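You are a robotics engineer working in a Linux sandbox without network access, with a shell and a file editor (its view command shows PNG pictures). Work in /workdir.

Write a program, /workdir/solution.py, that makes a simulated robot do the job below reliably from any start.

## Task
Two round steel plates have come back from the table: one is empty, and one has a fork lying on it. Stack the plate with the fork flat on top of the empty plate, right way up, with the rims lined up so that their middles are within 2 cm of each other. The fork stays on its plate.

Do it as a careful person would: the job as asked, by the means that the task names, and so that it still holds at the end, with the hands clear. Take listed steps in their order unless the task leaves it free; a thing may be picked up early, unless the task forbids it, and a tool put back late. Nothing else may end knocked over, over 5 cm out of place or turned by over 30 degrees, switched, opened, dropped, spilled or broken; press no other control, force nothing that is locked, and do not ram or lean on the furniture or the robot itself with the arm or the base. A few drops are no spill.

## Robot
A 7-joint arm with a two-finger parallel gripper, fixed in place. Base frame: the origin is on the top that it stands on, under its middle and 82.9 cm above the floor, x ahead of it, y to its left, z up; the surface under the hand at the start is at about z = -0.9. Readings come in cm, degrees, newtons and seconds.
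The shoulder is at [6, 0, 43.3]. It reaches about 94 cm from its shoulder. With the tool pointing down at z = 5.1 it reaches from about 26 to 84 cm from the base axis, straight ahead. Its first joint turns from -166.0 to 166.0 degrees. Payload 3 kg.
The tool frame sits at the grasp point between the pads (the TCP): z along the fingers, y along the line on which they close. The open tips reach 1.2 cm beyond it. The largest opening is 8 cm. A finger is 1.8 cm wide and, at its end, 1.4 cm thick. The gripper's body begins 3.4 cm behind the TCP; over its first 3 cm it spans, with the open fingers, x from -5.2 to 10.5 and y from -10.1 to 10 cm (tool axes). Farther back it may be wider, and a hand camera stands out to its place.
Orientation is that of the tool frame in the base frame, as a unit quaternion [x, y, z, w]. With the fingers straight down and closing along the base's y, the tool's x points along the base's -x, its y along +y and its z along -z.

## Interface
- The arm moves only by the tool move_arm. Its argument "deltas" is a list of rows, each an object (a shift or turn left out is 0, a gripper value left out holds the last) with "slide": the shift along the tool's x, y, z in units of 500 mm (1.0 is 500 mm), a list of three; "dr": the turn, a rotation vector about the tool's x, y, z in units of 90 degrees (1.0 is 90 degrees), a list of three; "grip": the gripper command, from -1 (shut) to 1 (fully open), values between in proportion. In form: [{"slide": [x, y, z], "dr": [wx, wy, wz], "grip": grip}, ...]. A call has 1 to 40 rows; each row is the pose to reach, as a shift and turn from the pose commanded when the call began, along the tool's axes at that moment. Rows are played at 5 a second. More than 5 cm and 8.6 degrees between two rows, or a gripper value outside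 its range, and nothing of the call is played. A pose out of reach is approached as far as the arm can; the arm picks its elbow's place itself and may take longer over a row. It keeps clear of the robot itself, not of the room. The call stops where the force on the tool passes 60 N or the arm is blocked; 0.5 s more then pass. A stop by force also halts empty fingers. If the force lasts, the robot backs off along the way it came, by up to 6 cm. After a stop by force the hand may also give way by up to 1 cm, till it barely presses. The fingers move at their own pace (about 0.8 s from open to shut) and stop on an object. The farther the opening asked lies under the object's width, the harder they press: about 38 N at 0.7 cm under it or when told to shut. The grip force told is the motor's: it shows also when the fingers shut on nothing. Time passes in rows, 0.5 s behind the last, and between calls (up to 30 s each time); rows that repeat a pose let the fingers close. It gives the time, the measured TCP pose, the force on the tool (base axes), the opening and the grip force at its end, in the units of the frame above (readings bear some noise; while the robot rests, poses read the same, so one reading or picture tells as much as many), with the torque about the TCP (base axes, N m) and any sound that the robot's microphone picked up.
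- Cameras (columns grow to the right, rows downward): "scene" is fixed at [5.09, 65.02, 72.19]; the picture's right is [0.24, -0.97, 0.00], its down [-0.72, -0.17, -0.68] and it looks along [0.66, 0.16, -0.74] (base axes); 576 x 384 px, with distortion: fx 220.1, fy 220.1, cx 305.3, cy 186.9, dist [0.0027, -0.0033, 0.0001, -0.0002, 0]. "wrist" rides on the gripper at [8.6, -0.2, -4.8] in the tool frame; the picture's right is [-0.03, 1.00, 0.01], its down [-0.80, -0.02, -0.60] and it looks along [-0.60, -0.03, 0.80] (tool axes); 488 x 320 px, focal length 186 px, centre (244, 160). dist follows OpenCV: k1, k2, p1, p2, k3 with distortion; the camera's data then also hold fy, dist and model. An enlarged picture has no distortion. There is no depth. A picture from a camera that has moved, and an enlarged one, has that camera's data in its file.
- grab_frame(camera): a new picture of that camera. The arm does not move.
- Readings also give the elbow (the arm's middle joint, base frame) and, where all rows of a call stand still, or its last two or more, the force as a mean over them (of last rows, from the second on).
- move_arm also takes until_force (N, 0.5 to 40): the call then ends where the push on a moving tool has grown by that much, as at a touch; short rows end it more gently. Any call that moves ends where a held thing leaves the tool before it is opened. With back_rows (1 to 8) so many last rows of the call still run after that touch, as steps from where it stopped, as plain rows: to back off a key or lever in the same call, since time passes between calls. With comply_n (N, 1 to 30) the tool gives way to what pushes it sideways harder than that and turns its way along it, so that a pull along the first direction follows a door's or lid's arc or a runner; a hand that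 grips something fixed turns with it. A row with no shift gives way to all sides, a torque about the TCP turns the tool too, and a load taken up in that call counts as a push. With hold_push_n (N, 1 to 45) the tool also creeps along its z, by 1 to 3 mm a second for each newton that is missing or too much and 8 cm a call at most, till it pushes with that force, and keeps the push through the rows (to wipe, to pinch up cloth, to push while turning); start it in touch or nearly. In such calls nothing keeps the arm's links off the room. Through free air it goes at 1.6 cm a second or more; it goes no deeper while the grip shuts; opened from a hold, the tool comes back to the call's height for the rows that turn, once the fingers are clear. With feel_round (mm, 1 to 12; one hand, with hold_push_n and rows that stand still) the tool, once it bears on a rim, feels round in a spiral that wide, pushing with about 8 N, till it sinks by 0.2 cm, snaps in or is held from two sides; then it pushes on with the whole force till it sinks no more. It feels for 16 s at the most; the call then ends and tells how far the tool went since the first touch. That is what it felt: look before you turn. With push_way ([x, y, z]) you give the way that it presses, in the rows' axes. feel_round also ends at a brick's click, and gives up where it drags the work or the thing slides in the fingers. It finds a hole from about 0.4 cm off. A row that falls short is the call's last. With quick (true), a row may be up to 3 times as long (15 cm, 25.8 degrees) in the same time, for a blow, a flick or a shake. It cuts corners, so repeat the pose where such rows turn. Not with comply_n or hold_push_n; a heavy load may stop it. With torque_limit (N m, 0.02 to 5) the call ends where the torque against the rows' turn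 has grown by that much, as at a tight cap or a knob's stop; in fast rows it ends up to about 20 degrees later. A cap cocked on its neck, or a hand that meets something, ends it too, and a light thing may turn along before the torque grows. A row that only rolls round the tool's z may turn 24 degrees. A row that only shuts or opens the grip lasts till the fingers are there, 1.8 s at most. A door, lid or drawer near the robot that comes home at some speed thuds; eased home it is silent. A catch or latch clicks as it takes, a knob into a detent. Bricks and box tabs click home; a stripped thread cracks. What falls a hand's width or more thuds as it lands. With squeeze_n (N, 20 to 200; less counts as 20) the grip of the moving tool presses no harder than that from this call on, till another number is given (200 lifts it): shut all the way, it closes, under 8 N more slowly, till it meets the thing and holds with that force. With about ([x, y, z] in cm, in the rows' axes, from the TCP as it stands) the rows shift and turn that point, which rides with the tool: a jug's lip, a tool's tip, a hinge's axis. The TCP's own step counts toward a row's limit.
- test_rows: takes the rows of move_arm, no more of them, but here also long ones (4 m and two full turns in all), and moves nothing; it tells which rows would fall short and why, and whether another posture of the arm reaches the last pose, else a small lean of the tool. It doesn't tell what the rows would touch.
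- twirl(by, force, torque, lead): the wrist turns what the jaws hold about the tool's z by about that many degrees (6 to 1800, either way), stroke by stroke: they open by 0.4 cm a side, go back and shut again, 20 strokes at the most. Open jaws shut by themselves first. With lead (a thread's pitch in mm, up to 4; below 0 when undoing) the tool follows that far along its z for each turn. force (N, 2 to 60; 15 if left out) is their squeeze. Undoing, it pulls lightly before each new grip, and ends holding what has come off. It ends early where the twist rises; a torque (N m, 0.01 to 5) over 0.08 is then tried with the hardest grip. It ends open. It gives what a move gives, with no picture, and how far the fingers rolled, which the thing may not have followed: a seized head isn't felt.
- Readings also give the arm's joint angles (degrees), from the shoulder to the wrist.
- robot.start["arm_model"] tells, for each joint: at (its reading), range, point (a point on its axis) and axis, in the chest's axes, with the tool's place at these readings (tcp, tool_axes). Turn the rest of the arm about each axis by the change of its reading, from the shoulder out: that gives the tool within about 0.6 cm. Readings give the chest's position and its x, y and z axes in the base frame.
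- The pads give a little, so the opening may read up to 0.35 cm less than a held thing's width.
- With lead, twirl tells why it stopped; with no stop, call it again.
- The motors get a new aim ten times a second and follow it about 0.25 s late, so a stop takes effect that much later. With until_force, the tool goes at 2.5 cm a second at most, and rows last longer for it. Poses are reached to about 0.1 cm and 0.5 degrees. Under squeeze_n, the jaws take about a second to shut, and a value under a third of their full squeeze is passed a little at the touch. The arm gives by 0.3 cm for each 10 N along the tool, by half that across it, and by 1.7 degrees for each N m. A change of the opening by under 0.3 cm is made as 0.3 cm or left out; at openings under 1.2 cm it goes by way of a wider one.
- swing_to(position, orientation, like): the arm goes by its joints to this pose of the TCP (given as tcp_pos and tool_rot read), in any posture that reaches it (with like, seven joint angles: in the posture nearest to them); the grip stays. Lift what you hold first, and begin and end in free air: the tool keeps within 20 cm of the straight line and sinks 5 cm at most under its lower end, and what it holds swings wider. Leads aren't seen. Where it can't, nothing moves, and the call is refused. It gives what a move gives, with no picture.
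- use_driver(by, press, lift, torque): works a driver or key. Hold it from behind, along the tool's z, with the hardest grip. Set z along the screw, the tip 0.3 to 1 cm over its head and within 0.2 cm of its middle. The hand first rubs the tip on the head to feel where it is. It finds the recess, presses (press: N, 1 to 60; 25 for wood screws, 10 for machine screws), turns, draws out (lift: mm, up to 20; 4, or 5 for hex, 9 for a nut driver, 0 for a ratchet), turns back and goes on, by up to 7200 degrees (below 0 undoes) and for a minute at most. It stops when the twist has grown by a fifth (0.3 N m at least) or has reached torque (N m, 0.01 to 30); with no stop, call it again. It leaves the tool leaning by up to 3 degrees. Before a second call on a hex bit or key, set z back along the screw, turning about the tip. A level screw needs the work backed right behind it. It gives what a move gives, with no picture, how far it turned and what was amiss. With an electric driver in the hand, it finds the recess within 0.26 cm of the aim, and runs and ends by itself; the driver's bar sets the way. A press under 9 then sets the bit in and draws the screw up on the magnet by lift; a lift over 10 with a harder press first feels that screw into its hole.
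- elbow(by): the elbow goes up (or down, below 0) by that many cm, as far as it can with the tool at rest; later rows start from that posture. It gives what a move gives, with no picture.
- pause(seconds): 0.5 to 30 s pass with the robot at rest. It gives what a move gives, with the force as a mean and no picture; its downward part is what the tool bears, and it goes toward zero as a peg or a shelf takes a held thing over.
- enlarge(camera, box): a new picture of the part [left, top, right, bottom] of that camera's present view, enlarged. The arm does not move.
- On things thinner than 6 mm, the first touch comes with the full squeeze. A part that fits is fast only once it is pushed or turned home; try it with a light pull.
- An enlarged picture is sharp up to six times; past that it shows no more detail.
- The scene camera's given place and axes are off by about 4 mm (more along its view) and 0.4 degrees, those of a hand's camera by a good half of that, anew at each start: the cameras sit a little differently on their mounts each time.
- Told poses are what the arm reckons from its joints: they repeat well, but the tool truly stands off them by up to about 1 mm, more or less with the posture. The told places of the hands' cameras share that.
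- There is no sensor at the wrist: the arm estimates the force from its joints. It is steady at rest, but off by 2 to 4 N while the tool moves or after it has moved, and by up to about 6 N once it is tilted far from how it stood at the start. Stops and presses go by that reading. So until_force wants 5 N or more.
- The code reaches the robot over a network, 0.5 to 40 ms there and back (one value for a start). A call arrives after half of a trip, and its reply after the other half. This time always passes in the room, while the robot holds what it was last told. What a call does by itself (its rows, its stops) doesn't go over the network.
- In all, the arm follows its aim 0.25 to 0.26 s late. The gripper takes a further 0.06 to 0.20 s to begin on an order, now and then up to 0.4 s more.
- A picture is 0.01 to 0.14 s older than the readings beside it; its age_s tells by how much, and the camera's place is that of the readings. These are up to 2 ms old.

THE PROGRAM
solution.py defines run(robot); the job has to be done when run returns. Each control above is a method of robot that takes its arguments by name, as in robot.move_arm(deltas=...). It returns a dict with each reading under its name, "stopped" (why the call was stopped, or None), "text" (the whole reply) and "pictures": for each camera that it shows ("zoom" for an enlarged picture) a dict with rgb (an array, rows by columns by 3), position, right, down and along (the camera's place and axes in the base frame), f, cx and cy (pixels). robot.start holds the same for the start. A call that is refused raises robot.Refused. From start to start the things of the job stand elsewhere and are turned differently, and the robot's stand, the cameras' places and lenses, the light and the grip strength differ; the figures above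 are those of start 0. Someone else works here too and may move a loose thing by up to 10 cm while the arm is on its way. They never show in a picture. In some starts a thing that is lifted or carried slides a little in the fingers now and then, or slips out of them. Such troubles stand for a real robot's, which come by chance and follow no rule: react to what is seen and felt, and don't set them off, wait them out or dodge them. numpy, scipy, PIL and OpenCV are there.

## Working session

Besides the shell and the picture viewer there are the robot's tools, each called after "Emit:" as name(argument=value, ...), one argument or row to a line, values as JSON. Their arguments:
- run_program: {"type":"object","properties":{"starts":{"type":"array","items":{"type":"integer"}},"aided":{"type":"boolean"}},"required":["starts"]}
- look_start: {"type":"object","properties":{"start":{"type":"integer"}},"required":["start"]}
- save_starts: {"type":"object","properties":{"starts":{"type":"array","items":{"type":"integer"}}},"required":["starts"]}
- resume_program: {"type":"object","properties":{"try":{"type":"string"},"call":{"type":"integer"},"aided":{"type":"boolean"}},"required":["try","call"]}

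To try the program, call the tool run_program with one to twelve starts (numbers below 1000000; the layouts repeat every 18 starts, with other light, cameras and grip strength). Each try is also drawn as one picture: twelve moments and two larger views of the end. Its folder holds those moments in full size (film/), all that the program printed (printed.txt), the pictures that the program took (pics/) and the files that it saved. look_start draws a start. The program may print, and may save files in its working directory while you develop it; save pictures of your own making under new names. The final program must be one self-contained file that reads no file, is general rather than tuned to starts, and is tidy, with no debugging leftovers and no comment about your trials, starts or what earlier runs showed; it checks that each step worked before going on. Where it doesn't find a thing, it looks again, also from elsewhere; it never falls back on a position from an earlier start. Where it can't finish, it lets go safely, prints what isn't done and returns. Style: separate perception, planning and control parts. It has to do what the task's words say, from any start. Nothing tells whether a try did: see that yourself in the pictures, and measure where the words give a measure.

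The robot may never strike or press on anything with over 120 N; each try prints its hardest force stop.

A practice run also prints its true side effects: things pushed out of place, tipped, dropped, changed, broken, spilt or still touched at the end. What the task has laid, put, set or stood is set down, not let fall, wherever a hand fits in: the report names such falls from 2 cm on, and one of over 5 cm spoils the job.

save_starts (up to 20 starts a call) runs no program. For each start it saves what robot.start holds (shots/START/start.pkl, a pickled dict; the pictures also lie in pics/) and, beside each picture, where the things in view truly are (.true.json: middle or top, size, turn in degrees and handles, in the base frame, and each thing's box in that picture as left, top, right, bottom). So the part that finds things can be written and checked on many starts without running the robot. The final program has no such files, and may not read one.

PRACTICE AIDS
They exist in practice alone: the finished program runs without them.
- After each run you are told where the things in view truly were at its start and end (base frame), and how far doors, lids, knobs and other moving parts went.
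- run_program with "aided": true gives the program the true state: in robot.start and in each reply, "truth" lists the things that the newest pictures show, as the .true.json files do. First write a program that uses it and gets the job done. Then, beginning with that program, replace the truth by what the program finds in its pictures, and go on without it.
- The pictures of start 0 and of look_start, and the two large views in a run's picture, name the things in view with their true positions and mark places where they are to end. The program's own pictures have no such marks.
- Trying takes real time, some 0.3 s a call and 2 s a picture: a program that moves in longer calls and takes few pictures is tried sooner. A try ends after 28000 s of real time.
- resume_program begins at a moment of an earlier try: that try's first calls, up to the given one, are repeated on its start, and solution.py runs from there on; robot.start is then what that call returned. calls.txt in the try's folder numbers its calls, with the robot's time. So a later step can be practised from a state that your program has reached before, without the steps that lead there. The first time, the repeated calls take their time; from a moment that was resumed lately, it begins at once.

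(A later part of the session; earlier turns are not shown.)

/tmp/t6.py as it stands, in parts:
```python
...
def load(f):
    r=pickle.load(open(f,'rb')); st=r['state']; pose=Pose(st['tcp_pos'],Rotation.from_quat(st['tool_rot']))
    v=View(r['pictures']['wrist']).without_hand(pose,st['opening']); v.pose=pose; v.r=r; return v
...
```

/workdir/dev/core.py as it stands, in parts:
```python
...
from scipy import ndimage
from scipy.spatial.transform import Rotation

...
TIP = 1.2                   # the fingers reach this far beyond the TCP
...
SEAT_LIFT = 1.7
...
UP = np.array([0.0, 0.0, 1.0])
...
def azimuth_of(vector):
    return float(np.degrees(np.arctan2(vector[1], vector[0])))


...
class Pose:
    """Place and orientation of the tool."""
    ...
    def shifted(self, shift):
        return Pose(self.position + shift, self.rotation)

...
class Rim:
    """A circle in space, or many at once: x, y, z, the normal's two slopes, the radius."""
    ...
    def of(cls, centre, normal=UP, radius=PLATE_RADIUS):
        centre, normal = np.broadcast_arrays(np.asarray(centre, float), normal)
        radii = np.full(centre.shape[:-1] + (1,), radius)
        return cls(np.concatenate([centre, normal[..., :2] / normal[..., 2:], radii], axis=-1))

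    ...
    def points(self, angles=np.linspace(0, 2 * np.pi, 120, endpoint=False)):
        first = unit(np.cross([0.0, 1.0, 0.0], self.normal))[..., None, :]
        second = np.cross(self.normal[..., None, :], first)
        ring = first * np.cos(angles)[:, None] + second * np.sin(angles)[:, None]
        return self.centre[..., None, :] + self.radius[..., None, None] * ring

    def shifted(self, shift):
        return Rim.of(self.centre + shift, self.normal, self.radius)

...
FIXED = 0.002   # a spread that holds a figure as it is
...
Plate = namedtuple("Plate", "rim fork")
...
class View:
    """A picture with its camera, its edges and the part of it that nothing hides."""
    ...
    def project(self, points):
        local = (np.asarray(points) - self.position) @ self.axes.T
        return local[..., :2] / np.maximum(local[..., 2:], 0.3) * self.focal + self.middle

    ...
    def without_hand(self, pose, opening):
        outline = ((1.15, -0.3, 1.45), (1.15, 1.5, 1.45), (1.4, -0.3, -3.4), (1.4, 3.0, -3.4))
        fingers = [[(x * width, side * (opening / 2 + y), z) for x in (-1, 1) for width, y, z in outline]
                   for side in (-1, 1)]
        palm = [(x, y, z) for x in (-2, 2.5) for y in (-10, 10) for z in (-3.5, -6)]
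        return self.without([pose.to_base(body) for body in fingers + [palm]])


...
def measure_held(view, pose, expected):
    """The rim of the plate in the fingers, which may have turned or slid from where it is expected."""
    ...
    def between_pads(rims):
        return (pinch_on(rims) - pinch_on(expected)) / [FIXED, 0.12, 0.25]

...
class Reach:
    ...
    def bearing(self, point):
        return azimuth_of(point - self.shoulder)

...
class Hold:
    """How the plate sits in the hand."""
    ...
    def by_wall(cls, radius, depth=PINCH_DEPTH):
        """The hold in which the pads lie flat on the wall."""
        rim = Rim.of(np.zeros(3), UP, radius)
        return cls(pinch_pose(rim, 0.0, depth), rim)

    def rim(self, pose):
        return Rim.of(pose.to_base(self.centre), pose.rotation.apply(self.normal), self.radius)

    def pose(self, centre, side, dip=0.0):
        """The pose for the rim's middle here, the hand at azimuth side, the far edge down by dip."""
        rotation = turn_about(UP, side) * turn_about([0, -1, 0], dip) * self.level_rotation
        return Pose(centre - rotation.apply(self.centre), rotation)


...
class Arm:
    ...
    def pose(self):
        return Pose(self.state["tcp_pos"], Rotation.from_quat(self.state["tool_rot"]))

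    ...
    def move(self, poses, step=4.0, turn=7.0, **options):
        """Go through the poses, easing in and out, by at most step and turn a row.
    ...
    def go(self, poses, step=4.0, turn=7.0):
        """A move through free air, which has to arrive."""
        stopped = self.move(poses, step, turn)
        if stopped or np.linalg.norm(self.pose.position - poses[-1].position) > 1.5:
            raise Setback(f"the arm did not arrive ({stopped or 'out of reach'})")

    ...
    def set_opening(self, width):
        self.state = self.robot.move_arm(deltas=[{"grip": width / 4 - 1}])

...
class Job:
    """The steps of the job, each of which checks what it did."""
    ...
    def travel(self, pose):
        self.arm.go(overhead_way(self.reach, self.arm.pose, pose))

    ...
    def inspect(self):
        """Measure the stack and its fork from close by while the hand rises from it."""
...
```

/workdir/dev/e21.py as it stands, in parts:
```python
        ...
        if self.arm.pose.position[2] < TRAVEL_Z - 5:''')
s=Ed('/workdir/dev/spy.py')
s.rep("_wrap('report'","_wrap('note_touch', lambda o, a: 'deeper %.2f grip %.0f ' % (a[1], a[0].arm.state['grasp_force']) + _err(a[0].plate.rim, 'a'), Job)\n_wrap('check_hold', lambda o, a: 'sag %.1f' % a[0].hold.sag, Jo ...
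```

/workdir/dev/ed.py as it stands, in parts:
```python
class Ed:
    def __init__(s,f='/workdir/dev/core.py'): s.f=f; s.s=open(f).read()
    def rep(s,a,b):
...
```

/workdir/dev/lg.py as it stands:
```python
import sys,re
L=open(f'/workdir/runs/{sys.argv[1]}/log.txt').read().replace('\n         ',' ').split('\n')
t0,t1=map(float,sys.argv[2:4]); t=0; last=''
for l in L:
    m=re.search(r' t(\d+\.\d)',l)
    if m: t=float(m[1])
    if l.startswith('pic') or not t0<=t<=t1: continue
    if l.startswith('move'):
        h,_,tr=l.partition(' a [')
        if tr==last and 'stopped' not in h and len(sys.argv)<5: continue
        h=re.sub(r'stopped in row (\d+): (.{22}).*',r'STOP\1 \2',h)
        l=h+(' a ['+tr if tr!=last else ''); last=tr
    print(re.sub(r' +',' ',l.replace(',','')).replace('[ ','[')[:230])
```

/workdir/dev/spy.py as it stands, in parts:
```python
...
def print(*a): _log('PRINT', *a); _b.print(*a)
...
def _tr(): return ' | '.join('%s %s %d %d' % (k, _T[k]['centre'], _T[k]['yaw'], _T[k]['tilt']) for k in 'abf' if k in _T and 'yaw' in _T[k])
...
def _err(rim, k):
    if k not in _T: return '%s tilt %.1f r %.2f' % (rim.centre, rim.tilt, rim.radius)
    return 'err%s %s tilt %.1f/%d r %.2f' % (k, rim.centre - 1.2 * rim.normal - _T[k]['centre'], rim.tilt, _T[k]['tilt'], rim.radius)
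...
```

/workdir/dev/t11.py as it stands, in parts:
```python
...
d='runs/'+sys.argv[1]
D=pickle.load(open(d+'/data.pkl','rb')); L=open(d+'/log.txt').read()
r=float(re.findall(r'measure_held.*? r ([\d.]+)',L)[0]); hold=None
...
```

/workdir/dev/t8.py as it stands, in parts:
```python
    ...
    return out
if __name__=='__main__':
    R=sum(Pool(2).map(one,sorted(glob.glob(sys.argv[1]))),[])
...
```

```bash
cd /workdir && for s in 10 5 19; do echo == $s; grep -E "^##|PRINT" runs/021_start$s/log.txt | grep -vE "measure_plates|plan_route|look_again" | cut -c1-130; done
```

```text
== 10
## plan_sides 0.0s [167.47 170.95 162.47 170.95]
## note_touch 0.0s deeper -0.16 grip 24 erra [-0.13 -1.13  0.2 ] tilt 0.1/0 r 12.56
## measure_held 0.3s erra [-0.12 -0.39  0.04] tilt 0.6/1 r 12.56 q 0.95 depth 0.49
## check_hold 0.3s sag 0.6
## measure_held 0.3s erra [-0.17 -0.18  0.03] tilt 0.3/0 r 12.56 q 0.81 depth 0.47
## check_hold 0.3s sag 0.6
PRINT DROP 18.6 a [57.5, 53.8, 2.7] -130 9 | b [75.2, 49.9, 1.1] -44 0 | f [52.3, 56.6, 2.0] -120 9 0.0
PRINT Setback: the plate slipped out of the fingers.
## plan_sides 0.0s [146.5  165.92 161.5  165.92]
## measure_held 0.3s erra [-0.48 -1.01  0.82] tilt 2.7/5 r 12.55 q 0.78 depth -0.33
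## check_hold 0.3s sag 0.6
## measure_held 0.3s erra [-0.75 -1.32  0.65] tilt 2.7/5 r 12.55 q 0.74 depth -0.35
## check_hold 0.4s sag 2.8
## measure_held 0.4s erra [-0.45 -0.16  0.07] tilt 6.6/6 r 12.55 q 0.71 depth -0.23
## check_hold 0.4s sag 8.3
## measure_held 0.4s erra [-0.59 -0.54  0.79] tilt 2.7/5 r 12.55 q 0.63 depth -0.09
## check_hold 0.4s sag 10.6
PRINT Setback: the plate does not stay level in the fingers.
## plan_sides 0.0s [146.72 170.84 151.72 170.84]
## measure_held 0.3s erra [-0.37 -0.45  0.81] tilt 1.3/4 r 12.54 q 0.71 depth -0.11
## check_hold 0.3s sag 1.0
## measure_held 0.4s erra [-0.38 -0.22  0.24] tilt 10.5/10 r 12.54 q 0.75 depth -0.01
## check_hold 0.4s sag 11.5
## measure_lower 0.1s errb [-0.22 -0.33  0.14] tilt 0.0/0 r 12.56 q 0.79 seen 0.40
## measure_held 0.4s erra [-0.47 -0.34  0.25] tilt 7.8/7 r 12.54 q 0.80 depth -0.07
## check_hold 0.4s sag 19.0
## measure_lower 0.1s errb [-0.35 -0.28  0.14] tilt 0.0/0 r 12.56 q 0.94 seen 0.27
## measure_held 0.4s erra [-0.59 -0.3   0.21] tilt 8.3/8 r 12.54 q 0.82 depth -0.02
PRINT Setback: the plate sags in the fingers.
## measure_lower 0.4s errb [-0.34 -0.44  0.15] tilt 0.0/0 r 12.56 q 0.80 seen 0.28
## plan_sides 0.0s [165.52 165.44 160.52 165.44]
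## measure_held 0.4s erra [-0.29 -0.64  0.16] tilt 9.0/9 r 12.57 q 0.72 depth -0.59
## check_hold 0.4s sag 9.2
## measure_held 0.4s erra [-0.51 -0.78  0.33] tilt 10.0/10 r 12.57 q 0.76 depth -0.41
## check_hold 0.4s sag 19.1
## measure_held 0.3s erra [-0.59 -0.89  0.31] tilt 9.7/10 r 12.57 q 0.75 depth -0.35
PRINT Setback: the plate sags in the fingers.
## measure_lower 0.4s errb [-0.29 -0.42  0.16] tilt 0.0/0 r 12.56 q 0.81 seen 0.23
## plan_sides 0.0s [170.49 165.31 165.49 165.31]
## measure_held 0.4s erra [-0.16 -0.31  0.1 ] tilt 1.9/2 r 12.57 q 0.96 depth 0.27
## check_hold 0.4s sag 1.3
## measure_held 0.4s erra [-0.3  -0.4   0.21] tilt 0.1/0 r 12.57 q 0.88 depth 0.38
## check_hold 0.4s sag 2.0
## measure_lower 0.1s errb [-0.29 -0.3   0.16] tilt 0.0/0 r 12.56 q 0.91 seen 0.32
## measure_held 0.4s erra [-0.35 -0.39  0.23] tilt 0.2/0 r 12.57 q 0.96 depth 0.43
## check_hold 0.4s sag 2.0
## measure_lower 0.2s errb [-0.29 -0.24  0.16] tilt 0.0/0 r 12.56 q 0.85 seen 0.27
## measure_lower 0.4s errb [-0.41 -0.35  0.16] tilt 0.0/0 r 12.56 q 0.82 seen 0.28
PRINT The plates are stacked: middles 0.0 cm apart, tilt 0.2 degrees.
PRINT The fork is on its plate, but has slid toward the wall.
## report 0.0s erra [-0.38 -0.33  0.24] tilt 0.2/0 r 12.57 fork 0.83
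PRINT TRUE [0.  0.  1.7] tilt 0 fork [-0.9 -2.5  0.3]
== 5
## plan_sides 0.0s [130.75 131.56 135.75 136.56]
## note_touch 0.0s deeper -0.31 grip 47 erra [0.69 0.43 0.09] tilt 0.1/0 r 12.56
## measure_held 0.3s erra [-0.07 -0.11  0.1 ] tilt 0.6/0 r 12.56 q 0.94 depth 0.58
## check_hold 0.3s sag 0.5
## measure_held 0.3s erra [-0.07 -0.07  0.1 ] tilt 0.3/0 r 12.56 q 0.81 depth 0.61
## check_hold 0.3s sag 0.6
PRINT DROP 5.8 a [66.0, 43.0, 2.8] -134 4 | b [68.2, 38.2, 0.5] 140 0 | f [67.9, 39.9, 2.8] -127 4 0.23
## measure_held 0.3s erra [-0.39 -0.04  0.47] tilt 7.0/6 r 12.56 q 0.79 depth -0.05
## check_hold 0.3s sag 7.5
## measure_lower 0.1s errb [-0.07 -0.12  0.09] tilt 0.0/0 r 12.56 q 0.92 seen 0.24
## measure_held 0.3s erra [-0.14 -0.02  0.22] tilt 6.4/6 r 12.56 q 0.86 depth -0.31
## check_hold 0.3s sag 13.8
## measure_lower 0.1s errb [-0.03 -0.07  0.09] tilt 0.0/0 r 12.56 q 0.92 seen 0.24
## measure_held 0.3s erra [-0.09 -0.04  0.13] tilt 7.7/7 r 12.56 q 0.85 depth -0.43
## check_hold 0.3s sag 21.6
## measure_lower 0.1s errb [-0.1  -0.11  0.09] tilt 0.0/0 r 12.56 q 0.95 seen 0.26
## measure_held 0.4s erra [-0.15 -0.03  0.18] tilt 8.1/8 r 12.56 q 0.92 depth -0.34
PRINT Setback: the plate sags in the fingers.
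## measure_lower 0.4s errb [-0.05 -0.12  0.1 ] tilt 0.0/0 r 12.56 q 0.87 seen 0.31
## plan_sides 0.0s []
PRINT Setback: the hand has no clear place within reach at the plates.
## measure_lower 0.4s errb [-0.05 -0.13  0.1 ] tilt 0.0/0 r 12.56 q 0.84 seen 0.31
## plan_sides 0.0s []
PRINT Setback: the hand has no clear place within reach at the plates.
## measure_lower 0.4s errb [-0.07 -0.14  0.11] tilt 0.0/0 r 12.56 q 0.88 seen 0.31
## plan_sides 0.0s []
PRINT Setback: the hand has no clear place within reach at the plates.
## measure_lower 0.3s errb [-0.05 -0.13  0.12] tilt 0.0/0 r 12.56 q 0.92 seen 0.31
## plan_sides 0.0s []
PRINT Setback: the hand has no clear place within reach at the plates.
## measure_lower 0.3s errb [-0.08 -0.11  0.12] tilt 0.0/0 r 12.56 q 0.93 seen 0.32
## plan_sides 0.0s []
PRINT Setback: the hand has no clear place within reach at the plates.
## measure_lower 0.4s errb [-0.08 -0.13  0.12] tilt 0.0/0 r 12.56 q 0.89 seen 0.30
## plan_sides 0.0s []
PRINT Setback: the hand has no clear place within reach at the plates.
## measure_lower 0.4s errb [-0.06 -0.12  0.13] tilt 0.0/0 r 12.56 q 0.93 seen 0.31
## plan_sides 0.0s []
PRINT Setback: the hand has no clear place within reach at the plates.
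PRINT Not done: the plate with the fork is not stacked flat on the empty plate.
PRINT TRUE [ 0.4 -0.1  1.4] tilt 4 fork [-4.1  0.1 -0.1]
== 19
## plan_sides 0.0s [152.67 152.96 157.67 152.96]
## note_touch 0.0s deeper 0.12 grip 40 erra [0.55 1.15 0.12] tilt 0.3/0 r 12.52
PRINT Setback: the plate slipped out of the fingers.
## plan_sides 0.0s [151.91 152.98 156.91 152.98]
## measure_held 0.4s erra [-0.08  0.05  0.06] tilt 0.4/0 r 12.52 q 0.89 depth 0.58
## check_hold 0.4s sag -0.2
## measure_held 0.3s erra [-0.12  0.24  0.07] tilt 0.3/1 r 12.52 q 0.88 depth 0.58
## check_hold 0.3s sag -0.1
PRINT DROP 16.6 a [59.4, 51.7, 2.8] -140 11 | b [73.7, 43.8, 1.0] 48 0 | f [55.9, 53.3, 2.3] -130 11 0.0
PRINT Setback: the plate slipped out of the fingers.
## plan_sides 0.0s [154.29 152.98 159.29 152.98]
PRINT Setback: the fingers met something before they were astride the wall.
## plan_sides 0.0s [154.27 157.98 149.27 152.98]
## measure_held 0.4s erra [-0.02  0.22 -0.08] tilt 7.2/7 r 12.53 q 0.73 depth -0.61
## check_hold 0.4s sag 6.9
## measure_held 0.3s erra [-0.4  -0.84  0.99] tilt 5.3/8 r 12.53 q 0.71 depth -0.42
## check_hold 0.4s sag 10.5
## measure_held 0.3s erra [-0.19  0.26  0.08] tilt 7.5/7 r 12.53 q 0.75 depth -0.40
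## check_hold 0.4s sag 17.1
## measure_held 0.3s erra [-0.36  0.46  0.08] tilt 8.0/7 r 12.53 q 0.71 depth -0.20
PRINT Setback: the plate sags in the fingers.
## plan_sides 0.0s [154.79 152.97 149.79 152.97]
## measure_held 0.4s erra [-0.12  0.1   0.12] tilt 3.9/4 r 12.52 q 0.77 depth -0.41
## check_hold 0.4s sag 3.3
## measure_held 0.3s erra [-0.18  0.16  0.11] tilt 0.5/1 r 12.52 q 0.98 depth -0.30
## check_hold 0.3s sag 3.7
## measure_held 0.3s erra [-0.27  0.13  0.11] tilt 0.1/0 r 12.53 q 0.95 depth -0.30
## check_hold 0.3s sag 4.0
## measure_lower 0.1s errb [-0.23  0.11  0.1 ] tilt 0.0/0 r 12.52 q 0.87 seen 0.27
## measure_held 0.3s erra [-0.27  0.15  0.1 ] tilt 0.3/0 r 12.53 q 0.98 depth -0.32
## check_hold 0.3s sag 4.2
## measure_lower 0.1s errb [-0.28  0.11  0.1 ] tilt 0.0/0 r 12.52 q 0.92 seen 0.26
## measure_lower 0.4s errb [-0.14  0.16  0.1 ] tilt 0.0/0 r 12.52 q 0.84 seen 0.28
## measure_lower 0.4s errb [-0.15  0.18  0.11] tilt 0.0/0 r 12.52 q 0.76 seen 0.27
PRINT The plates are stacked: middles 0.0 cm apart, tilt 0.1 degrees.
## report 0.0s erra [-0.16  0.14  0.14] tilt 0.1/0 r 12.52 fork 0.80
PRINT TRUE [0.  0.  1.7] tilt 0 fork [-0.3 -0.1  0.2]
```

```bash
cd /workdir && python3 dev/lg.py 021_start10 50 400 | grep -E "^move|PRINT" | sed -E 's/ J \[[^]]*\]//; s/ F \[[^]]*\]//; s/move n[0-9]+ //' | cut -c1-150
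```

```text
t50.7 [44.95 55.95 6.38] op 1.3 a [57.5 53.8 2.7] -130 9 | b [75.2 49.9 1.1] -44 0 | f [53.9 55.1 2.3] -133 9
t51.7 [44.95 55.95 6.37] op 0.0 a [57.5 53.8 2.7] -130 9 | b [75.2 49.9 1.1] -44 0 | f [52.3 56.6 2.0] -120 9
PRINT DROP 18.6 a [57.5 53.8 2.7] -130 9 | b [75.2 49.9 1.1] -44 0 | f [52.3 56.6 2.0] -120 9 0.0
PRINT Setback: the plate slipped out of the fingers.
t94.2 [46.65 60.43 2.5] op 0.31 a [57.9 55.0 2.8] -124 9 | b [75.2 49.9 1.1] -44 0 | f [52.3 57.1 2.1] -111 9
t96.6 [46.58 60.38 6.89] op 0.29 a [57.6 55.0 4.3] -124 5 | b [75.2 49.9 1.1] -44 0 | f [52.1 57.0 5.0] -111 5
t98.1 [46.56 60.48 7.08] op 0.31 a [57.7 55.1 4.5] -124 5 | b [75.2 49.9 1.1] -44 0 | f [52.2 57.2 5.2] -111 5
t99.6 [46.52 60.44 7.24] op 0.34 a [57.7 55.2 4.6] -124 6 | b [75.2 49.9 1.1] -44 0 | f [52.2 57.2 5.3] -111 6
t101.4 [46.47 60.46 7.03] op 0.41 a [57.7 55.1 4.4] -124 5 | b [75.2 49.9 1.1] -44 0 | f [52.2 57.1 5.1] -111 5
t103.0 [46.46 60.44 6.86] op 0.43 a [57.7 55.1 4.3] -124 4 | b [75.2 49.9 1.1] -44 0 | f [52.2 57.1 5.0] -111 4
PRINT Setback: the plate does not stay level in the fingers.
t104.5 [46.59 60.36 6.85] op 0.43 a [57.4 54.1 4.3] -128 4 | b [75.2 49.9 1.1] -44 0 | f [52.1 56.6 5.0] -115 4
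t108.8 [46.63 60.41 2.43] op 0.29 STOP19 the force on the tool a [57.5 54.2 2.7] -128 9 | b [75.3 49.9 1.1] -43 0 | f [52.1 56.6 2.0] -115 9
t110.2 [46.63 60.43 2.44] op 0.29 STOP4 the force on the tool a [57.5 54.3 2.7] -127 9 | b [75.3 49.9 1.1] -44 0 | f [52.1 56.7 2.0] -115 9
t111.2 [46.62 60.33 2.43] op 0.79 a [57.5 54.2 2.7] -127 9 | b [75.3 49.9 1.1] -44 0 | f [52.0 56.5 2.0] -114 9
t150.5 [46.68 60.69 2.49] op 0.31 a [57.6 54.9 2.7] -124 9 | b [75.3 49.9 1.1] -44 0 | f [52.2 57.0 2.1] -112 9
t152.8 [46.47 60.65 6.7] op 0.29 a [57.3 54.9 4.3] -124 4 | b [75.3 49.9 1.1] -44 0 | f [51.9 57.0 4.9] -111 4
t156.4 [62.77 51.62 6.84] op 0.41 a [74.7 50.2 3.2] -103 10 | b [75.4 49.9 1.1] -44 0 | f [73.1 49.7 3.7] -76 10
t158.5 [63.22 51.49 5.96] op 0.5 a [75.4 49.9 2.8] -103 7 | b [76.0 49.7 1.1] -44 0 | f [79.3 50.8 2.6] -62 7
t160.4 [63.68 51.37 6.06] op 0.62 a [76.0 49.8 2.9] -103 8 | b [76.6 49.6 1.1] -45 0 | f [79.9 50.7 2.6] -62 8
PRINT Setback: the plate sags in the fingers.
t162.9 [63.64 51.38 4.94] op 0.46 STOP8 the force on the tool a [76.1 49.7 3.1] -103 1 | b [76.5 49.6 1.1] -45 0 | f [80.0 50.6 3.3] -62 1
t164.4 [63.7 51.39 4.85] op 0.46 STOP5 the force on the tool a [76.1 49.8 2.8] -103 2 | b [76.3 49.7 1.1] -45 0 | f [80.1 50.7 2.9] -62 2
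t166.2 [63.61 51.32 3.83] op 0.38 a [76.2 50.4 2.8] -100 6 | b [75.9 50.0 1.1] -44 0 | f [80.0 51.4 3.4] -59 6
t167.1 [63.58 51.37 3.79] op 0.96 a [76.2 50.4 2.8] -100 6 | b [76.0 50.0 1.1] -45 0 | f [80.0 51.4 3.4] -59 6
t168.3 [63.47 51.39 3.98] op 0.96 a [76.2 50.4 2.8] -100 6 | b [76.0 50.0 1.1] -44 0 | f [80.0 51.4 3.4] -59 6
t214.0 [63.84 53.01 4.19] op 0.26 a [75.8 49.7 2.8] -104 7 | b [75.5 49.2 1.1] -48 0 | f [74.8 47.0 2.7] -63 7
t215.9 [63.72 52.91 7.06] op 0.31 a [75.3 49.6 3.2] -104 9 | b [75.8 49.2 1.1] -47 0 | f [73.6 46.5 3.5] -58 9
t217.9 [63.44 52.98 7.35] op 0.41 a [75.2 49.6 3.3] -104 10 | b [75.8 49.2 1.1] -47 0 | f [73.5 46.5 3.6] -58 10
t219.9 [63.2 53.08 7.14] op 0.46 a [75.1 49.7 3.2] -104 10 | b [75.8 49.2 1.1] -47 0 | f [73.5 46.6 3.5] -58 10
PRINT Setback: the plate sags in the fingers.
t222.9 [63.21 53.09 5.3] op 0.38 STOP10 the force on the tool a [75.4 49.7 2.6] -104 4 | b [75.6 49.4 1.1] -48 0 | f [73.7 46.6 2.8] -57 4
t224.2 [63.18 53.14 5.3] op 0.38 STOP4 the force on the tool a [75.4 49.8 2.6] -104 4 | b [75.6 49.5 1.1] -48 0 | f [73.7 46.6 2.8] -57 4
t225.1 [63.26 53.1 5.28] op 0.96 a [75.4 49.7 2.6] -104 4 | b [75.6 49.5 1.1] -48 0 | f [73.8 46.6 2.8] -57 4
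t272.1 [63.18 51.19 4.37] op 0.29 a [75.2 50.7 2.6] -99 4 | b [75.5 50.5 1.1] -44 0 | f [74.8 48.1 2.7] -43 4
t273.6 [63.16 51.29 6.32] op 0.29 a [75.3 50.7 4.9] -99 2 | b [75.4 50.4 1.1] -44 0 | f [74.8 48.1 5.1] -43 2
t276.2 [63.66 52.11 6.52] op 0.29 a [75.5 49.4 5.5] -110 0 | b [75.4 50.4 1.1] -44 0 | f [74.6 46.9 5.7] -54 0
t278.1 [63.57 53.11 5.53] op 0.29 a [75.4 50.4 4.5] -110 0 | b [75.4 50.4 1.1] -44 0 | f [74.5 47.9 4.7] -54 0
t282.2 [63.62 53.27 3.82] op 0.29 a [75.5 50.6 2.9] -109 0 | b [75.5 50.6 1.1] -44 0 | f [74.6 48.1 3.1] -53 0
t283.5 [63.65 53.25 3.93] op 0.77 a [75.3 50.7 2.8] -109 0 | b [75.3 50.7 1.1] -44 0 | f [74.4 48.2 3.1] -53 0
t284.6 [63.55 53.28 3.93] op 0.77 a [75.3 50.7 2.8] -109 0 | b [75.3 50.7 1.1] -44 0 | f [74.3 48.2 3.1] -53 0
t285.6 [63.54 53.3 4.07] op 1.66 a [74.9 50.8 2.8] -109 0 | b [74.9 50.8 1.1] -44 0 | f [74.0 48.3 3.1] -53 0
PRINT The plates are stacked: middles 0.0 cm apart tilt 0.2 degrees.
PRINT The fork is on its plate but has slid toward the wall.
PRINT TRUE [0. 0. 1.7] tilt 0 fork [-0.9 -2.5 0.3]
```

```bash
cd /workdir && python3 - <<'E'
import glob,re
for f in sorted(glob.glob('runs/*/log.txt')):
    seq=[];out=[]
    for l in open(f):
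        if l.startswith('## plan_sides'):
            if seq: out.append(seq)
            seq=[]
        m=re.search(r'check_hold .* sag (\S+)',l)
        if m: seq.append(float(m[1]))
        if l.startswith('PRINT Setback') or l.startswith('PRINT The plates'): seq.append(l[6:].strip().replace('Setback: the plate ','')[:14])
    if seq: out.append(seq)
    out=[s for s in out if max([x for x in s if isinstance(x,float)] or [0])>3]
    if out and '021' not in f: print(f[5:-8],out)
E
grep -h "note_touch" runs/*/log.txt | awk '{print $7}' | sort -n | tr '\n' ' '; echo; for f in runs/*/log.txt; do g=$(grep -m1 note_touch $f | awk '{print $7}'); [ -n "$g" ] && echo -n "$(basename $(dirname $f) | sed 's/.*start//'):$g "; done; echo; grep -l "slipped" runs/*/printed.txt | sed 's/runs.//; s/.printed.txt//' | tr '\n' ' '
```

```text
016_start1 [[1.0, 2.0, 2.0, 10.0, 16.4, 'sags in the fi']]
018_start118 [[3.1, 3.5, 13.5, 'sags in the fi'], [2.5, 2.7, 4.5, 5.3, 5.3, 'does not lie f'], [8.2, 18.5, 'sags in the fi'], [9.2, 19.7, 'sags in the fi'], [10.2, 20.8, 'slipped out of'], [9.9, 20.7, 'slipped out of'], [9.9, 20.6, 'slipped out of'], [10.0, 20.4, 'slipped out of']]
019_start118 [[4.6, 9.3, 14.3, 19.4, 'does not stay '], [2.6, 2.8, 13.5, 'sags in the fi'], [8.8, 19.7, 'sags in the fi'], [2.8, 3.0, 3.1, 11.5, 19.7, 'sags in the fi'], [9.2, 19.2, 'sags in the fi'], [9.6, 'slipped out of'], [9.6, 20.9, 'slipped out of'], [9.3, 19.1, 'slipped out of']]
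020_start118 [[-0.0, 3.8, 7.3]]
17 17 21 22 22 22 23 24 26 28 30 31 39 39 40 45 46 46 47 48 52 52 59 61 61 62 
108:22 110:31 118:28 123:22 1:39 121:52 2:61 36:62 39:26 40:39 41:45 42:48 43:59 118:17 32:21 118:17 123:22 36:30 10:24 15:46 19:40 28:23 30:46 5:47 
007_start1 007_start2 008_start10 008_start11 008_start12 008_start13 008_start15 008_start16 008_start17 009_start10 009_start12 009_start13 009_start16 009_start17 010_start19 010_start28 010_start30 010_start32 010_start34 011_start10 011_start16 011_start19 011_start28 011_start30 011_start32 013_start118 013_start121 016_start121 016_start2 018_start118 019_start118 021_start10 021_start15 021_start19 021_start28 021_start30 
```

```bash
cd /workdir && nproc && cp dev/core.py dev/core_v14.py && cat > dev/t20.py <<'E'
import sys,pickle,glob,re,numpy as np
sys.path.insert(0,'/workdir/dev')
from multiprocessing import Pool
src=open('/workdir/dev/core.py').read()
def variant(a,h):
    g={}; exec(src.replace('[FIXED, 0.12, 0.25]',f'[FIXED, {a}, {h}]'),g); return g
V=[(0.12,0.25),(0.3,0.3),(0.6,0.4)]
def job(d):
    import cv2; cv2.setNumThreads(1)
    P=pickle.load(open(d+'/data.pkl','rb'))['P']
    out=[]
    for vi,v in enumerate(V):
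        g=variant(*v); ce=0; hold=None; rad=12.55; cur=None
        for l in open(d+'/log.txt'):
            m=re.search(r'note_touch .* deeper (\S+)',l)
            if m: ce+=float(m[1])
            if l.startswith('## plan_sides'): hold=None
            m=re.match(r'pic (\d+) wrist',l)
            if m: cur=int(m[1])
            m=re.search(r'measure_held .* r (\S+) q (\S+) depth (\S+)',l)
            if m and 'a' in P[cur]['T']:
                p=P[cur]; st=p['state']; pose=g['Pose'](st['tcp_pos'],g['Rotation'].from_quat(st['tool_rot']))
                view=g['View'](p['pic']); view.position=view.position+pose.rotation.apply([0,0,ce]); view=view.without_hand(pose,st['opening'])
                if hold is None: hold=g['Hold'].by_wall(float(m[1]),0.65 if float(m[3])>0.2 else float(m[3]))
                f=g['measure_held'](view,pose,hold.rim(pose)); hold=g['Hold'](pose,f.rim)
                e=f.rim.centre-1.2*f.rim.normal-p['T']['a']['centre']
                out.append((vi,d[5:],cur,f.score,*e,f.rim.tilt-p['T']['a']['tilt']))
    return out
if __name__=='__main__':
    ds=[d for d in sorted(glob.glob('runs/01[5-7]*')+glob.glob('runs/021*')+['runs/019_start123','runs/019_start36'])]
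    R=sum(Pool(4).map(job,ds),[])
    for d in sorted(set(r[1] for r in R)):
        s=''
        for vi in range(len(V)):
            a=np.array([r[3:] for r in R if r[0]==vi and r[1]==d])
            s+=' | q %.2f min %.2f xy %.2f z %.2f t %.1f'%(a[:,0].mean(),a[:,0].min(),np.hypot(a[:,1],a[:,2]).max(),abs(a[:,3]).max(),abs(a[:,4]).max())
        print('%-13s'%d,len(a),s)
E
time python3 dev/t20.py
```

```text
2
015_start108  4  | q 0.92 min 0.76 xy 0.43 z 0.08 t 0.5 | q 0.92 min 0.77 xy 0.45 z 0.10 t 0.5 | q 0.92 min 0.77 xy 0.44 z 0.09 t 0.5
015_start110  4  | q 0.93 min 0.81 xy 0.21 z 0.17 t 0.1 | q 0.93 min 0.82 xy 0.21 z 0.16 t 0.1 | q 0.93 min 0.82 xy 0.21 z 0.16 t 0.1
015_start118  4  | q 0.94 min 0.87 xy 0.22 z 0.06 t 0.3 | q 0.94 min 0.87 xy 0.23 z 0.08 t 0.2 | q 0.94 min 0.88 xy 0.24 z 0.08 t 0.2
015_start123  4  | q 0.89 min 0.77 xy 0.41 z 0.40 t 0.6 | q 0.91 min 0.79 xy 0.44 z 0.49 t 0.7 | q 0.91 min 0.79 xy 0.44 z 0.48 t 0.7
016_start1    9  | q 0.85 min 0.76 xy 0.68 z 0.57 t 1.2 | q 0.85 min 0.77 xy 0.64 z 0.52 t 1.1 | q 0.86 min 0.77 xy 0.63 z 0.51 t 1.1
016_start121  6  | q 0.85 min 0.73 xy 0.38 z 0.74 t 1.1 | q 0.86 min 0.72 xy 0.36 z 0.73 t 1.1 | q 0.86 min 0.73 xy 0.35 z 0.72 t 1.0
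016_start2    5  | q 0.89 min 0.71 xy 0.20 z 0.56 t 0.4 | q 0.89 min 0.73 xy 0.20 z 0.54 t 0.4 | q 0.89 min 0.73 xy 0.20 z 0.47 t 0.5
017_start36   4  | q 0.90 min 0.74 xy 0.51 z 0.22 t 0.7 | q 0.92 min 0.77 xy 0.50 z 0.24 t 0.8 | q 0.92 min 0.77 xy 0.50 z 0.24 t 0.8
017_start39   5  | q 0.93 min 0.83 xy 0.09 z 0.29 t 0.5 | q 0.93 min 0.83 xy 0.12 z 0.33 t 0.5 | q 0.93 min 0.83 xy 0.14 z 0.35 t 0.4
017_start40   5  | q 0.92 min 0.90 xy 0.34 z 0.12 t 0.6 | q 0.92 min 0.90 xy 0.34 z 0.12 t 0.6 | q 0.92 min 0.90 xy 0.34 z 0.12 t 0.6
017_start41   7  | q 0.91 min 0.79 xy 0.30 z 0.23 t 0.6 | q 0.91 min 0.79 xy 0.30 z 0.23 t 0.5 | q 0.91 min 0.79 xy 0.31 z 0.23 t 0.5
017_start42   4  | q 0.90 min 0.76 xy 0.30 z 0.18 t 1.9 | q 0.90 min 0.76 xy 0.30 z 0.17 t 1.8 | q 0.90 min 0.76 xy 0.29 z 0.17 t 1.8
017_start43   4  | q 0.89 min 0.79 xy 0.17 z 0.21 t 0.6 | q 0.90 min 0.79 xy 0.22 z 0.15 t 0.5 | q 0.90 min 0.79 xy 0.10 z 0.14 t 0.5
019_start123  5  | q 0.89 min 0.72 xy 0.49 z 0.20 t 0.4 | q 0.91 min 0.76 xy 0.57 z 0.34 t 0.5 | q 0.91 min 0.77 xy 0.62 z 0.38 t 0.5
019_start36   5  | q 0.87 min 0.71 xy 0.59 z 0.44 t 0.5 | q 0.89 min 0.75 xy 0.65 z 0.44 t 0.5 | q 0.87 min 0.67 xy 0.70 z 0.44 t 0.5
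021_start10   16  | q 0.80 min 0.63 xy 1.47 z 0.79 t 2.4 | q 0.81 min 0.64 xy 1.45 z 0.82 t 2.5 | q 0.81 min 0.65 xy 1.44 z 0.83 t 2.6
021_start15   9  | q 0.81 min 0.62 xy 0.89 z 1.01 t 3.0 | q 0.80 min 0.64 xy 0.80 z 0.79 t 1.8 | q 0.81 min 0.71 xy 0.60 z 0.39 t 1.5
021_start19   10  | q 0.84 min 0.71 xy 0.93 z 0.98 t 2.7 | q 0.84 min 0.68 xy 0.92 z 0.95 t 2.9 | q 0.84 min 0.68 xy 0.92 z 0.95 t 2.8
021_start28   23  | q 0.76 min 0.53 xy 0.79 z 0.22 t 1.2 | q 0.82 min 0.70 xy 0.73 z 0.27 t 1.3 | q 0.79 min 0.52 xy 2.06 z 1.90 t 10.0
021_start30   6  | q 0.84 min 0.77 xy 0.29 z 0.16 t 1.3 | q 0.85 min 0.77 xy 0.33 z 0.19 t 1.4 | q 0.85 min 0.78 xy 0.43 z 0.29 t 1.7
021_start5    6  | q 0.86 min 0.79 xy 0.40 z 0.47 t 1.0 | q 0.88 min 0.81 xy 0.30 z 0.39 t 0.8 | q 0.88 min 0.81 xy 0.24 z 0.33 t 0.7
real	1m32.787s
user	2m40.263s
sys	0m12.702s
```

```bash
cd /workdir && sed -i 's/\[FIXED, 0.12, 0.25\]/[FIXED, 0.3, 0.3]/' dev/core.py && cat > dev/t21.py <<'E'
import sys,pickle,glob,re,numpy as np,cv2
sys.path.insert(0,'/workdir/dev')
from core import *
ims=[]
for d in ['runs/021_start10','runs/021_start19','runs/021_start15','runs/016_start121','runs/017_start42']:
    P=pickle.load(open(d+'/data.pkl','rb'))['P']; ce=0; hold=None; n=0
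    for l in open(d+'/log.txt'):
        m=re.search(r'note_touch .* deeper (\S+)',l)
        if m: ce+=float(m[1])
        if l.startswith('## plan_sides'): hold=None
        m=re.match(r'pic (\d+) wrist',l)
        if m: cur=int(m[1])
        m=re.search(r'measure_held .* r (\S+) q (\S+) depth (\S+)',l)
        if m and n<1:
            p=P[cur]; st=p['state']; pose=Pose(st['tcp_pos'],Rotation.from_quat(st['tool_rot']))
            view=View(p['pic']); view.position=view.position+pose.rotation.apply([0,0,ce]); view=view.without_hand(pose,st['opening'])
            if hold is None: hold=Hold.by_wall(float(m[1]),0.65 if float(m[3])>0.2 else float(m[3]))
            f=measure_held(view,pose,hold.rim(pose)); hold=Hold(pose,f.rim)
            e=f.rim.centre-1.2*f.rim.normal-p['T']['a']['centre']
            if abs(e[2])>0.7 or abs(f.rim.tilt-p['T']['a']['tilt'])>1.7:
                n+=1; print(d,cur,e.round(2),f.score,f.rim.tilt,p['T']['a']['tilt'])
                im=cv2.resize(np.ascontiguousarray(p['pic']['rgb'][...,::-1]),None,fx=1.5,fy=1.5)
                for u in view.project(f.rim.points()): cv2.circle(im,tuple(int(round(x)) for x in np.clip((u+.5)*1.5-.5,-99,9999)),1,(0,0,255),-1)
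                ims.append(im)
ims=(ims+ims)[:4]
cv2.imwrite('dev/o21.png',np.vstack([np.hstack(ims[:2]),np.hstack(ims[2:])]))
E
python3 dev/t21.py
```

```text
runs/021_start10 21 [-0.46 -1.    0.81] 0.7781873428467577 2.6469867208586866 5
runs/021_start19 40 [-0.33 -0.85  0.95] 0.716819182973732 5.14362937606423 8
runs/021_start15 31 [-0.55 -0.58  0.79] 0.636466116878351 3.180984643297407 5
runs/016_start121 20 [ 0.06 -0.19 -0.71] 0.8127149717752677 0.9847486554294589 1
runs/017_start42 20 [ 0.02  0.25 -0.07] 0.7560392489933448 1.8251277301916256 0
```

View /workdir/dev/o21.png

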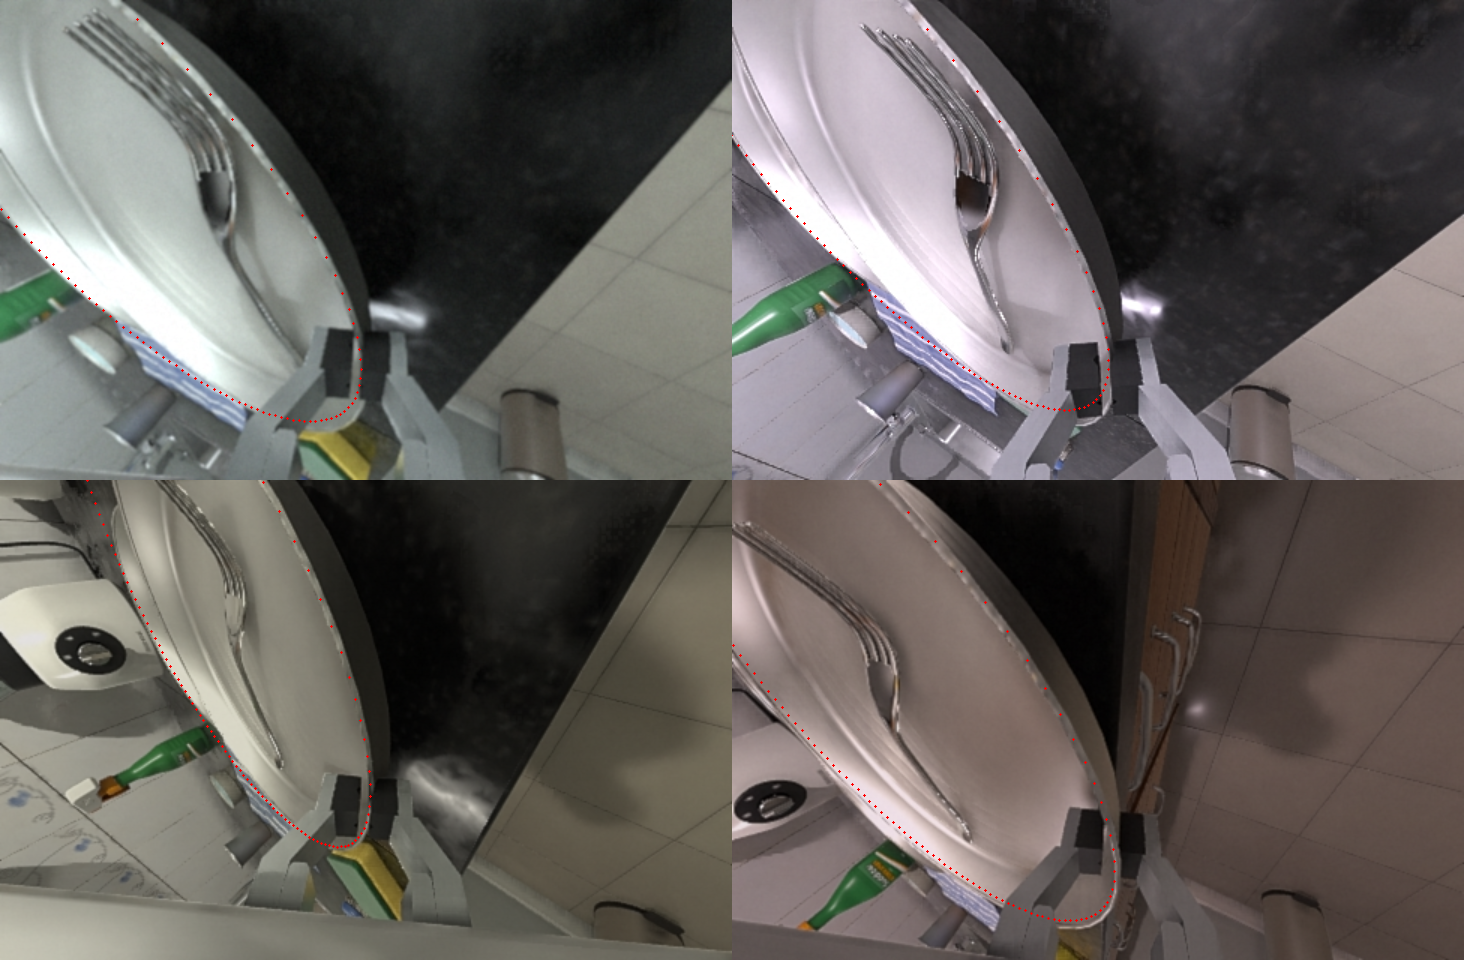

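```bash
cd /workdir && tail -3 runs/021_start5/calls.txt | cut -c1-200 && cat > dev/x3.py <<'E'

def _run(robot):
    job=Job(robot); arm=job.arm
    arm.camera_error=-0.31; job.depth_doubt=0; job.radius_spread=FIXED; job.put_side=131.; job.fork_home=0.3
    job.target=Rim.of([69.15,36.7,1.82],UP,12.56); job.plate=Plate(job.target.shifted(1.7*UP),None)
    for f in (10,20,35):
        job.inspect(); rim=job.plate.rim; print(_err(rim,'a'), azimuth_of(-rim.normal))
        high=rim.points()[rim.points()[:,2].argmax()]
        rot=Rotation.from_euler("ZYX",[job.reach.bearing(high),180,0],degrees=True)
        top=Pose(high+TIP*UP,rot)
        arm.set_opening(0); job.travel(top.shifted(UP))
        end=top.shifted((job.target.centre[2]+SEAT_LIFT-high[2]-f*0.03)*UP)
        s=arm.move([end],step=0.3,turn=1.0,until_force=f)
        print(f,bool(s),top.position,end.position,arm.state['tcp_pos'],arm.state['wrist_force'],_tr())
        arm.go([arm.pose.shifted(3*UP)],step=1); print(_tr())
    job.inspect(); rim=job.plate.rim; print(_err(rim,'a'), azimuth_of(-rim.normal))
E
cat dev/core.py dev/spy.py dev/x3.py > solution.py
```

```text
218 323.0 s grab_frame
219 326.1 s move_arm
220 327.2 s move_arm
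```

Emit:
resume_program(
  try="021_start5",
  call=220,
  aided=true,
)

```text
start 5: the program ran to its end; ended at 338 s after 9 calls; force stops 0; side effects: fork was pushed out of place; picture: runs/022_start5/film.png
truly, at the start (base frame, cm): steel plate middle [30.8, 30.3, 0.5], turned -135.0 degrees; steel plate middle [68.2, 38.2, 0.5], turned 140.0 degrees; tea pan middle [50.0, 4.2, 4.1], turned -127.0 degrees; tea strainer middle [39.9, 16.8, 1.5], turned -135.0 degrees; small steel bowl middle [52.0, 26.0, 1.2], turned -135.0 degrees; rice cooker heat dial middle [64.8, 8.8, 4.4], turned to 210.0 degrees (shut 210.0, open 0.0); rice cooker lid middle [72.6, 1.0, 17.0], turned -135.0 degrees; steel tumbler middle [30.7, 3.2, 3.8], turned -147.0 degrees; rice cooker middle [72.6, 1.0, 6.8], turned -135.0 degrees; fork middle [30.8, 30.3, 0.7], turned -135.0 degrees; rice tin lid middle [47.8, -15.9, 8.7], turned -175.0 degrees; rice tin middle [47.8, -15.9, 4.2], turned -175.0 degrees; steel tumbler middle [24.7, -7.2, 3.8], turned -130.0 degrees; lump of jaggery middle [34.9, -14.3, 0.8], turned -121.0 degrees; rice cooker plug middle [73.6, -19.2, 20.2], turned -135.0 degrees; lump of jaggery middle [36.3, -17.8, 0.7], turned -123.0 degrees
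truly, at the end (base frame, cm): steel plate middle [69.6, 36.7, 1.9], turned -136.0 degrees; steel plate middle [69.2, 36.8, 0.5], turned 144.0 degrees; blender lid middle [92.2, 20.9, 35.4], turned -135.0 degrees; blender jug middle [90.5, 19.2, 24.5], turned -135.0 degrees; blender speed dial middle [85.7, 27.5, 7.7], turned to 0.0 degrees (shut 0.0, open 120.0); blender drive middle [92.2, 20.9, 13.9], turned to -0.0 degrees (shut 0.0, open 180.0); blender middle [92.2, 20.9, 6.7], turned -135.0 degrees; fork middle [65.5, 36.8, 1.8], turned -112.0 degrees; kitchen spray bottle middle [103.0, 41.8, 10.5], turned -178.0 degrees; rice cooker lid middle [72.6, 1.0, 17.0], turned -135.0 degrees; blender plug middle [94.5, 1.6, 20.2], turned -135.0 degrees; rice cooker heat dial middle [64.8, 8.8, 4.4], turned to 210.0 degrees (shut 210.0, open 0.0); small steel bowl middle [52.0, 26.0, 1.2], turned -135.0 degrees; dish cloth middle [89.5, 62.4, -0.7], its own corners [[89.8, 79.0, -0.7], [73.4, 63.3, -0.6], [89.1, 46.6, -0.7], [105.5, 62.2, -0.6]], 100% lying open; cumin jar middle [83.1, 4.6, 59.5], turned -125.0 degrees; rice cooker middle [72.6, 1.0, 6.8], turned -135.0 degrees
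truly, parts that move: rice cooker heat dial turns from 210 (shut) to 0 (open) degrees: 210 at the start, 210 to 210 on the way, 210 at the end; blender speed dial turns from 0 (shut) to 120 (open) degrees: 0 at the start, 0 to 0 on the way, 0 at the end; top left drawer unit drawer slides from 0 (shut) to 475 (open) mm: 0 at the start, 0 to 0 on the way, 0 at the end; second left drawer unit drawer slides from 0 (shut) to 475 (open) mm: 0 at the start, 0 to 0 on the way, 0 at the end; blender drive turns from 0 (shut) to 180 (open) degrees: -0 at the start, -0 to -0 on the way, -0 at the end
erra [ 0.3  -0.19  1.56] tilt 4.1/0 r 12.56 -11.238403771467146
st recent call last):
  File "solution.py", line 1305, in run
    try: _run(_Spy(robot))
         ~~~~^^^^^^^^^^^^^
  File "solution.py", line 1321, in _run
    arm.set_opening(0); job.travel(top.shifted(UP))
                        ~~~~~~~~~~^^^^^^^^^^^^^^^^^
  File "solution.py", line 961, in travel
    self.arm.go(overhead_way(self.reach, self.arm.pose, pose))
    ~~~~~~~~~~~^^^^^^^^^^^^^^^^^^^^^^^^^^^^^^^^^^^^^^^^^^^^^^^
  File "solution.py", line 873, in go
    raise Setback(f"the arm did not arrive ({stopped or 'out of reach'})")
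<run_path>.Setback: the arm did not arrive (out of reach)

TRUE [-0.4  0.1 -1.4] tilt 0 fork [-3.7  0.   1.3]
```

```bash
cd /workdir && sed -i 's/job.reach.bearing(high),180,0/job.reach.bearing(high),162,0/; s/top=Pose(high+TIP\*UP,rot)/top=Pose(high,rot).backed(TIP)/' dev/x3.py && sed -i "s/^    job=Job(robot); arm=job.arm/    job=Job(robot); arm=job.arm; arm.look(); _T['a'],_T['b']=sorted([_T['a'],_T['b']],key=lambda t:-t['centre'][2])/" dev/x3.py && cat dev/core.py dev/spy.py dev/x3.py > solution.py
```

```text
(no output)
```

Emit:
resume_program(
  try="021_start5",
  call=220,
  aided=true,
)

```text
start 5: the program ran to its end; ended at 378 s after 34 calls; force stops 0; side effects: fork was pushed out of place; picture: runs/023_start5/film.png
truly, at the start (base frame, cm): steel plate middle [30.8, 30.3, 0.5], turned -135.0 degrees; steel plate middle [68.2, 38.2, 0.5], turned 140.0 degrees; tea pan middle [50.0, 4.2, 4.1], turned -127.0 degrees; tea strainer middle [39.9, 16.8, 1.5], turned -135.0 degrees; small steel bowl middle [52.0, 26.0, 1.2], turned -135.0 degrees; rice cooker heat dial middle [64.8, 8.8, 4.4], turned to 210.0 degrees (shut 210.0, open 0.0); rice cooker lid middle [72.6, 1.0, 17.0], turned -135.0 degrees; steel tumbler middle [30.7, 3.2, 3.8], turned -147.0 degrees; rice cooker middle [72.6, 1.0, 6.8], turned -135.0 degrees; fork middle [30.8, 30.3, 0.7], turned -135.0 degrees; rice tin lid middle [47.8, -15.9, 8.7], turned -175.0 degrees; rice tin middle [47.8, -15.9, 4.2], turned -175.0 degrees; steel tumbler middle [24.7, -7.2, 3.8], turned -130.0 degrees; lump of jaggery middle [34.9, -14.3, 0.8], turned -121.0 degrees; rice cooker plug middle [73.6, -19.2, 20.2], turned -135.0 degrees; lump of jaggery middle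 [36.3, -17.8, 0.7], turned -123.0 degrees
truly, at the end (base frame, cm): steel plate middle [69.7, 36.6, 2.1], turned -136.0 degrees; steel plate middle [69.5, 36.6, 0.5], turned 143.0 degrees; blender speed dial middle [85.9, 27.8, 7.7], turned to 0.0 degrees (shut 0.0, open 120.0); blender middle [92.3, 21.0, 6.7], turned -137.0 degrees; fork middle [65.4, 36.8, 2.1], turned -111.0 degrees; kitchen spray bottle middle [103.0, 41.8, 10.5], turned -178.0 degrees; blender jug middle [90.4, 19.3, 24.5], turned -136.0 degrees; rice cooker heat dial middle [64.8, 8.8, 4.4], turned to 210.0 degrees (shut 210.0, open 0.0); dish cloth middle [89.5, 62.4, -0.7], its own corners [[89.8, 79.0, -0.7], [73.4, 63.3, -0.6], [89.1, 46.6, -0.7], [105.5, 62.2, -0.6]], 100% lying open; small steel bowl middle [52.0, 26.0, 1.2], turned -135.0 degrees; blender cord middle [94.3, 5.1, 4.8]; blender lid middle [92.2, 21.1, 35.4], turned -136.0 degrees; rice cooker middle [72.6, 1.0, 6.8], turned -135.0 degrees; top left drawer unit drawer middle [53.5, 35.6, -13.7], slid to 0.0 (shut 0.0, open 47.5); rice cooker lid middle [72.6, 1.0, 17.0], turned -135.0 degrees; blender plug middle [94.5, 1.6, 20.2], turned -135.0 degrees
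truly, parts that move: rice cooker heat dial turns from 210 (shut) to 0 (open) degrees: 210 at the start, 210 to 210 on the way, 210 at the end; blender speed dial turns from 0 (shut) to 120 (open) degrees: 0 at the start, 0 to 0 on the way, 0 at the end; top left drawer unit drawer slides from 0 (shut) to 475 (open) mm: 0 at the start, 0 to 0 on the way, 0 at the end; second left drawer unit drawer slides from 0 (shut) to 475 (open) mm: 0 at the start, 0 to 0 on the way, 0 at the end
erra [-0.09 -0.08  0.14] tilt 4.1/4 r 12.56 -10.70877540277011
10 True [81.34 33.87  5.27] [81.34 33.87  4.36] [81.43, 33.86, 5.57] [-2.7, 1.5, 1.7] a [69.5, 36.7, 1.9] -136 4 | b [69.2, 36.7, 0.5] 144 0 | f [65.4, 36.8, 1.9] -112 4
a [69.5, 36.7, 1.9] -136 4 | b [69.2, 36.7, 0.5] 144 0 | f [65.4, 36.8, 1.9] -112 4
erra [-0.08 -0.1   0.18] tilt 3.6/4 r 12.56 -13.261039393706321
20 True [81.27 33.86  5.22] [81.27 33.86  4.07] [81.34, 33.91, 5.45] [1.4, 1.7, 3.3] a [69.7, 36.7, 1.9] -135 4 | b [69.4, 36.7, 0.5] 144 0 | f [65.5, 36.9, 1.9] -111 4
a [69.6, 36.6, 1.9] -136 4 | b [69.3, 36.7, 0.5] 144 0 | f [65.4, 36.9, 1.9] -111 4
erra [-0.08 -0.05  0.19] tilt 3.6/4 r 12.56 -13.423725200358092
35 False [81.37 33.8   5.21] [81.37 33.8   3.62] [81.85, 33.98, 5.29] [-15.1, -2.6, 27.6] a [70.0, 36.6, 2.2] -135 2 | b [69.8, 36.7, 0.6] 144 1 | f [65.7, 36.8, 2.3] -110 2
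Traceback (most recent call last):
  File "solution.py", line 1305, in run
    try: _run(_Spy(robot))
         ~~~~^^^^^^^^^^^^^
  File "solution.py", line 1325, in _run
    arm.go([arm.pose.shifted(3*UP)],step=1); print(_tr())
    ~~~~~~^^^^^^^^^^^^^^^^^^^^^^^^^^^^^^^^^
  File "solution.py", line 873, in go
    raise Setback(f"the arm did not arrive ({stopped or 'out of reach'})")
<run_path>.Setback: the arm did not arrive (out of reach)

TRUE [0.2 0.  1.6] tilt 3 fork [-4.3  0.2  0. ]
```

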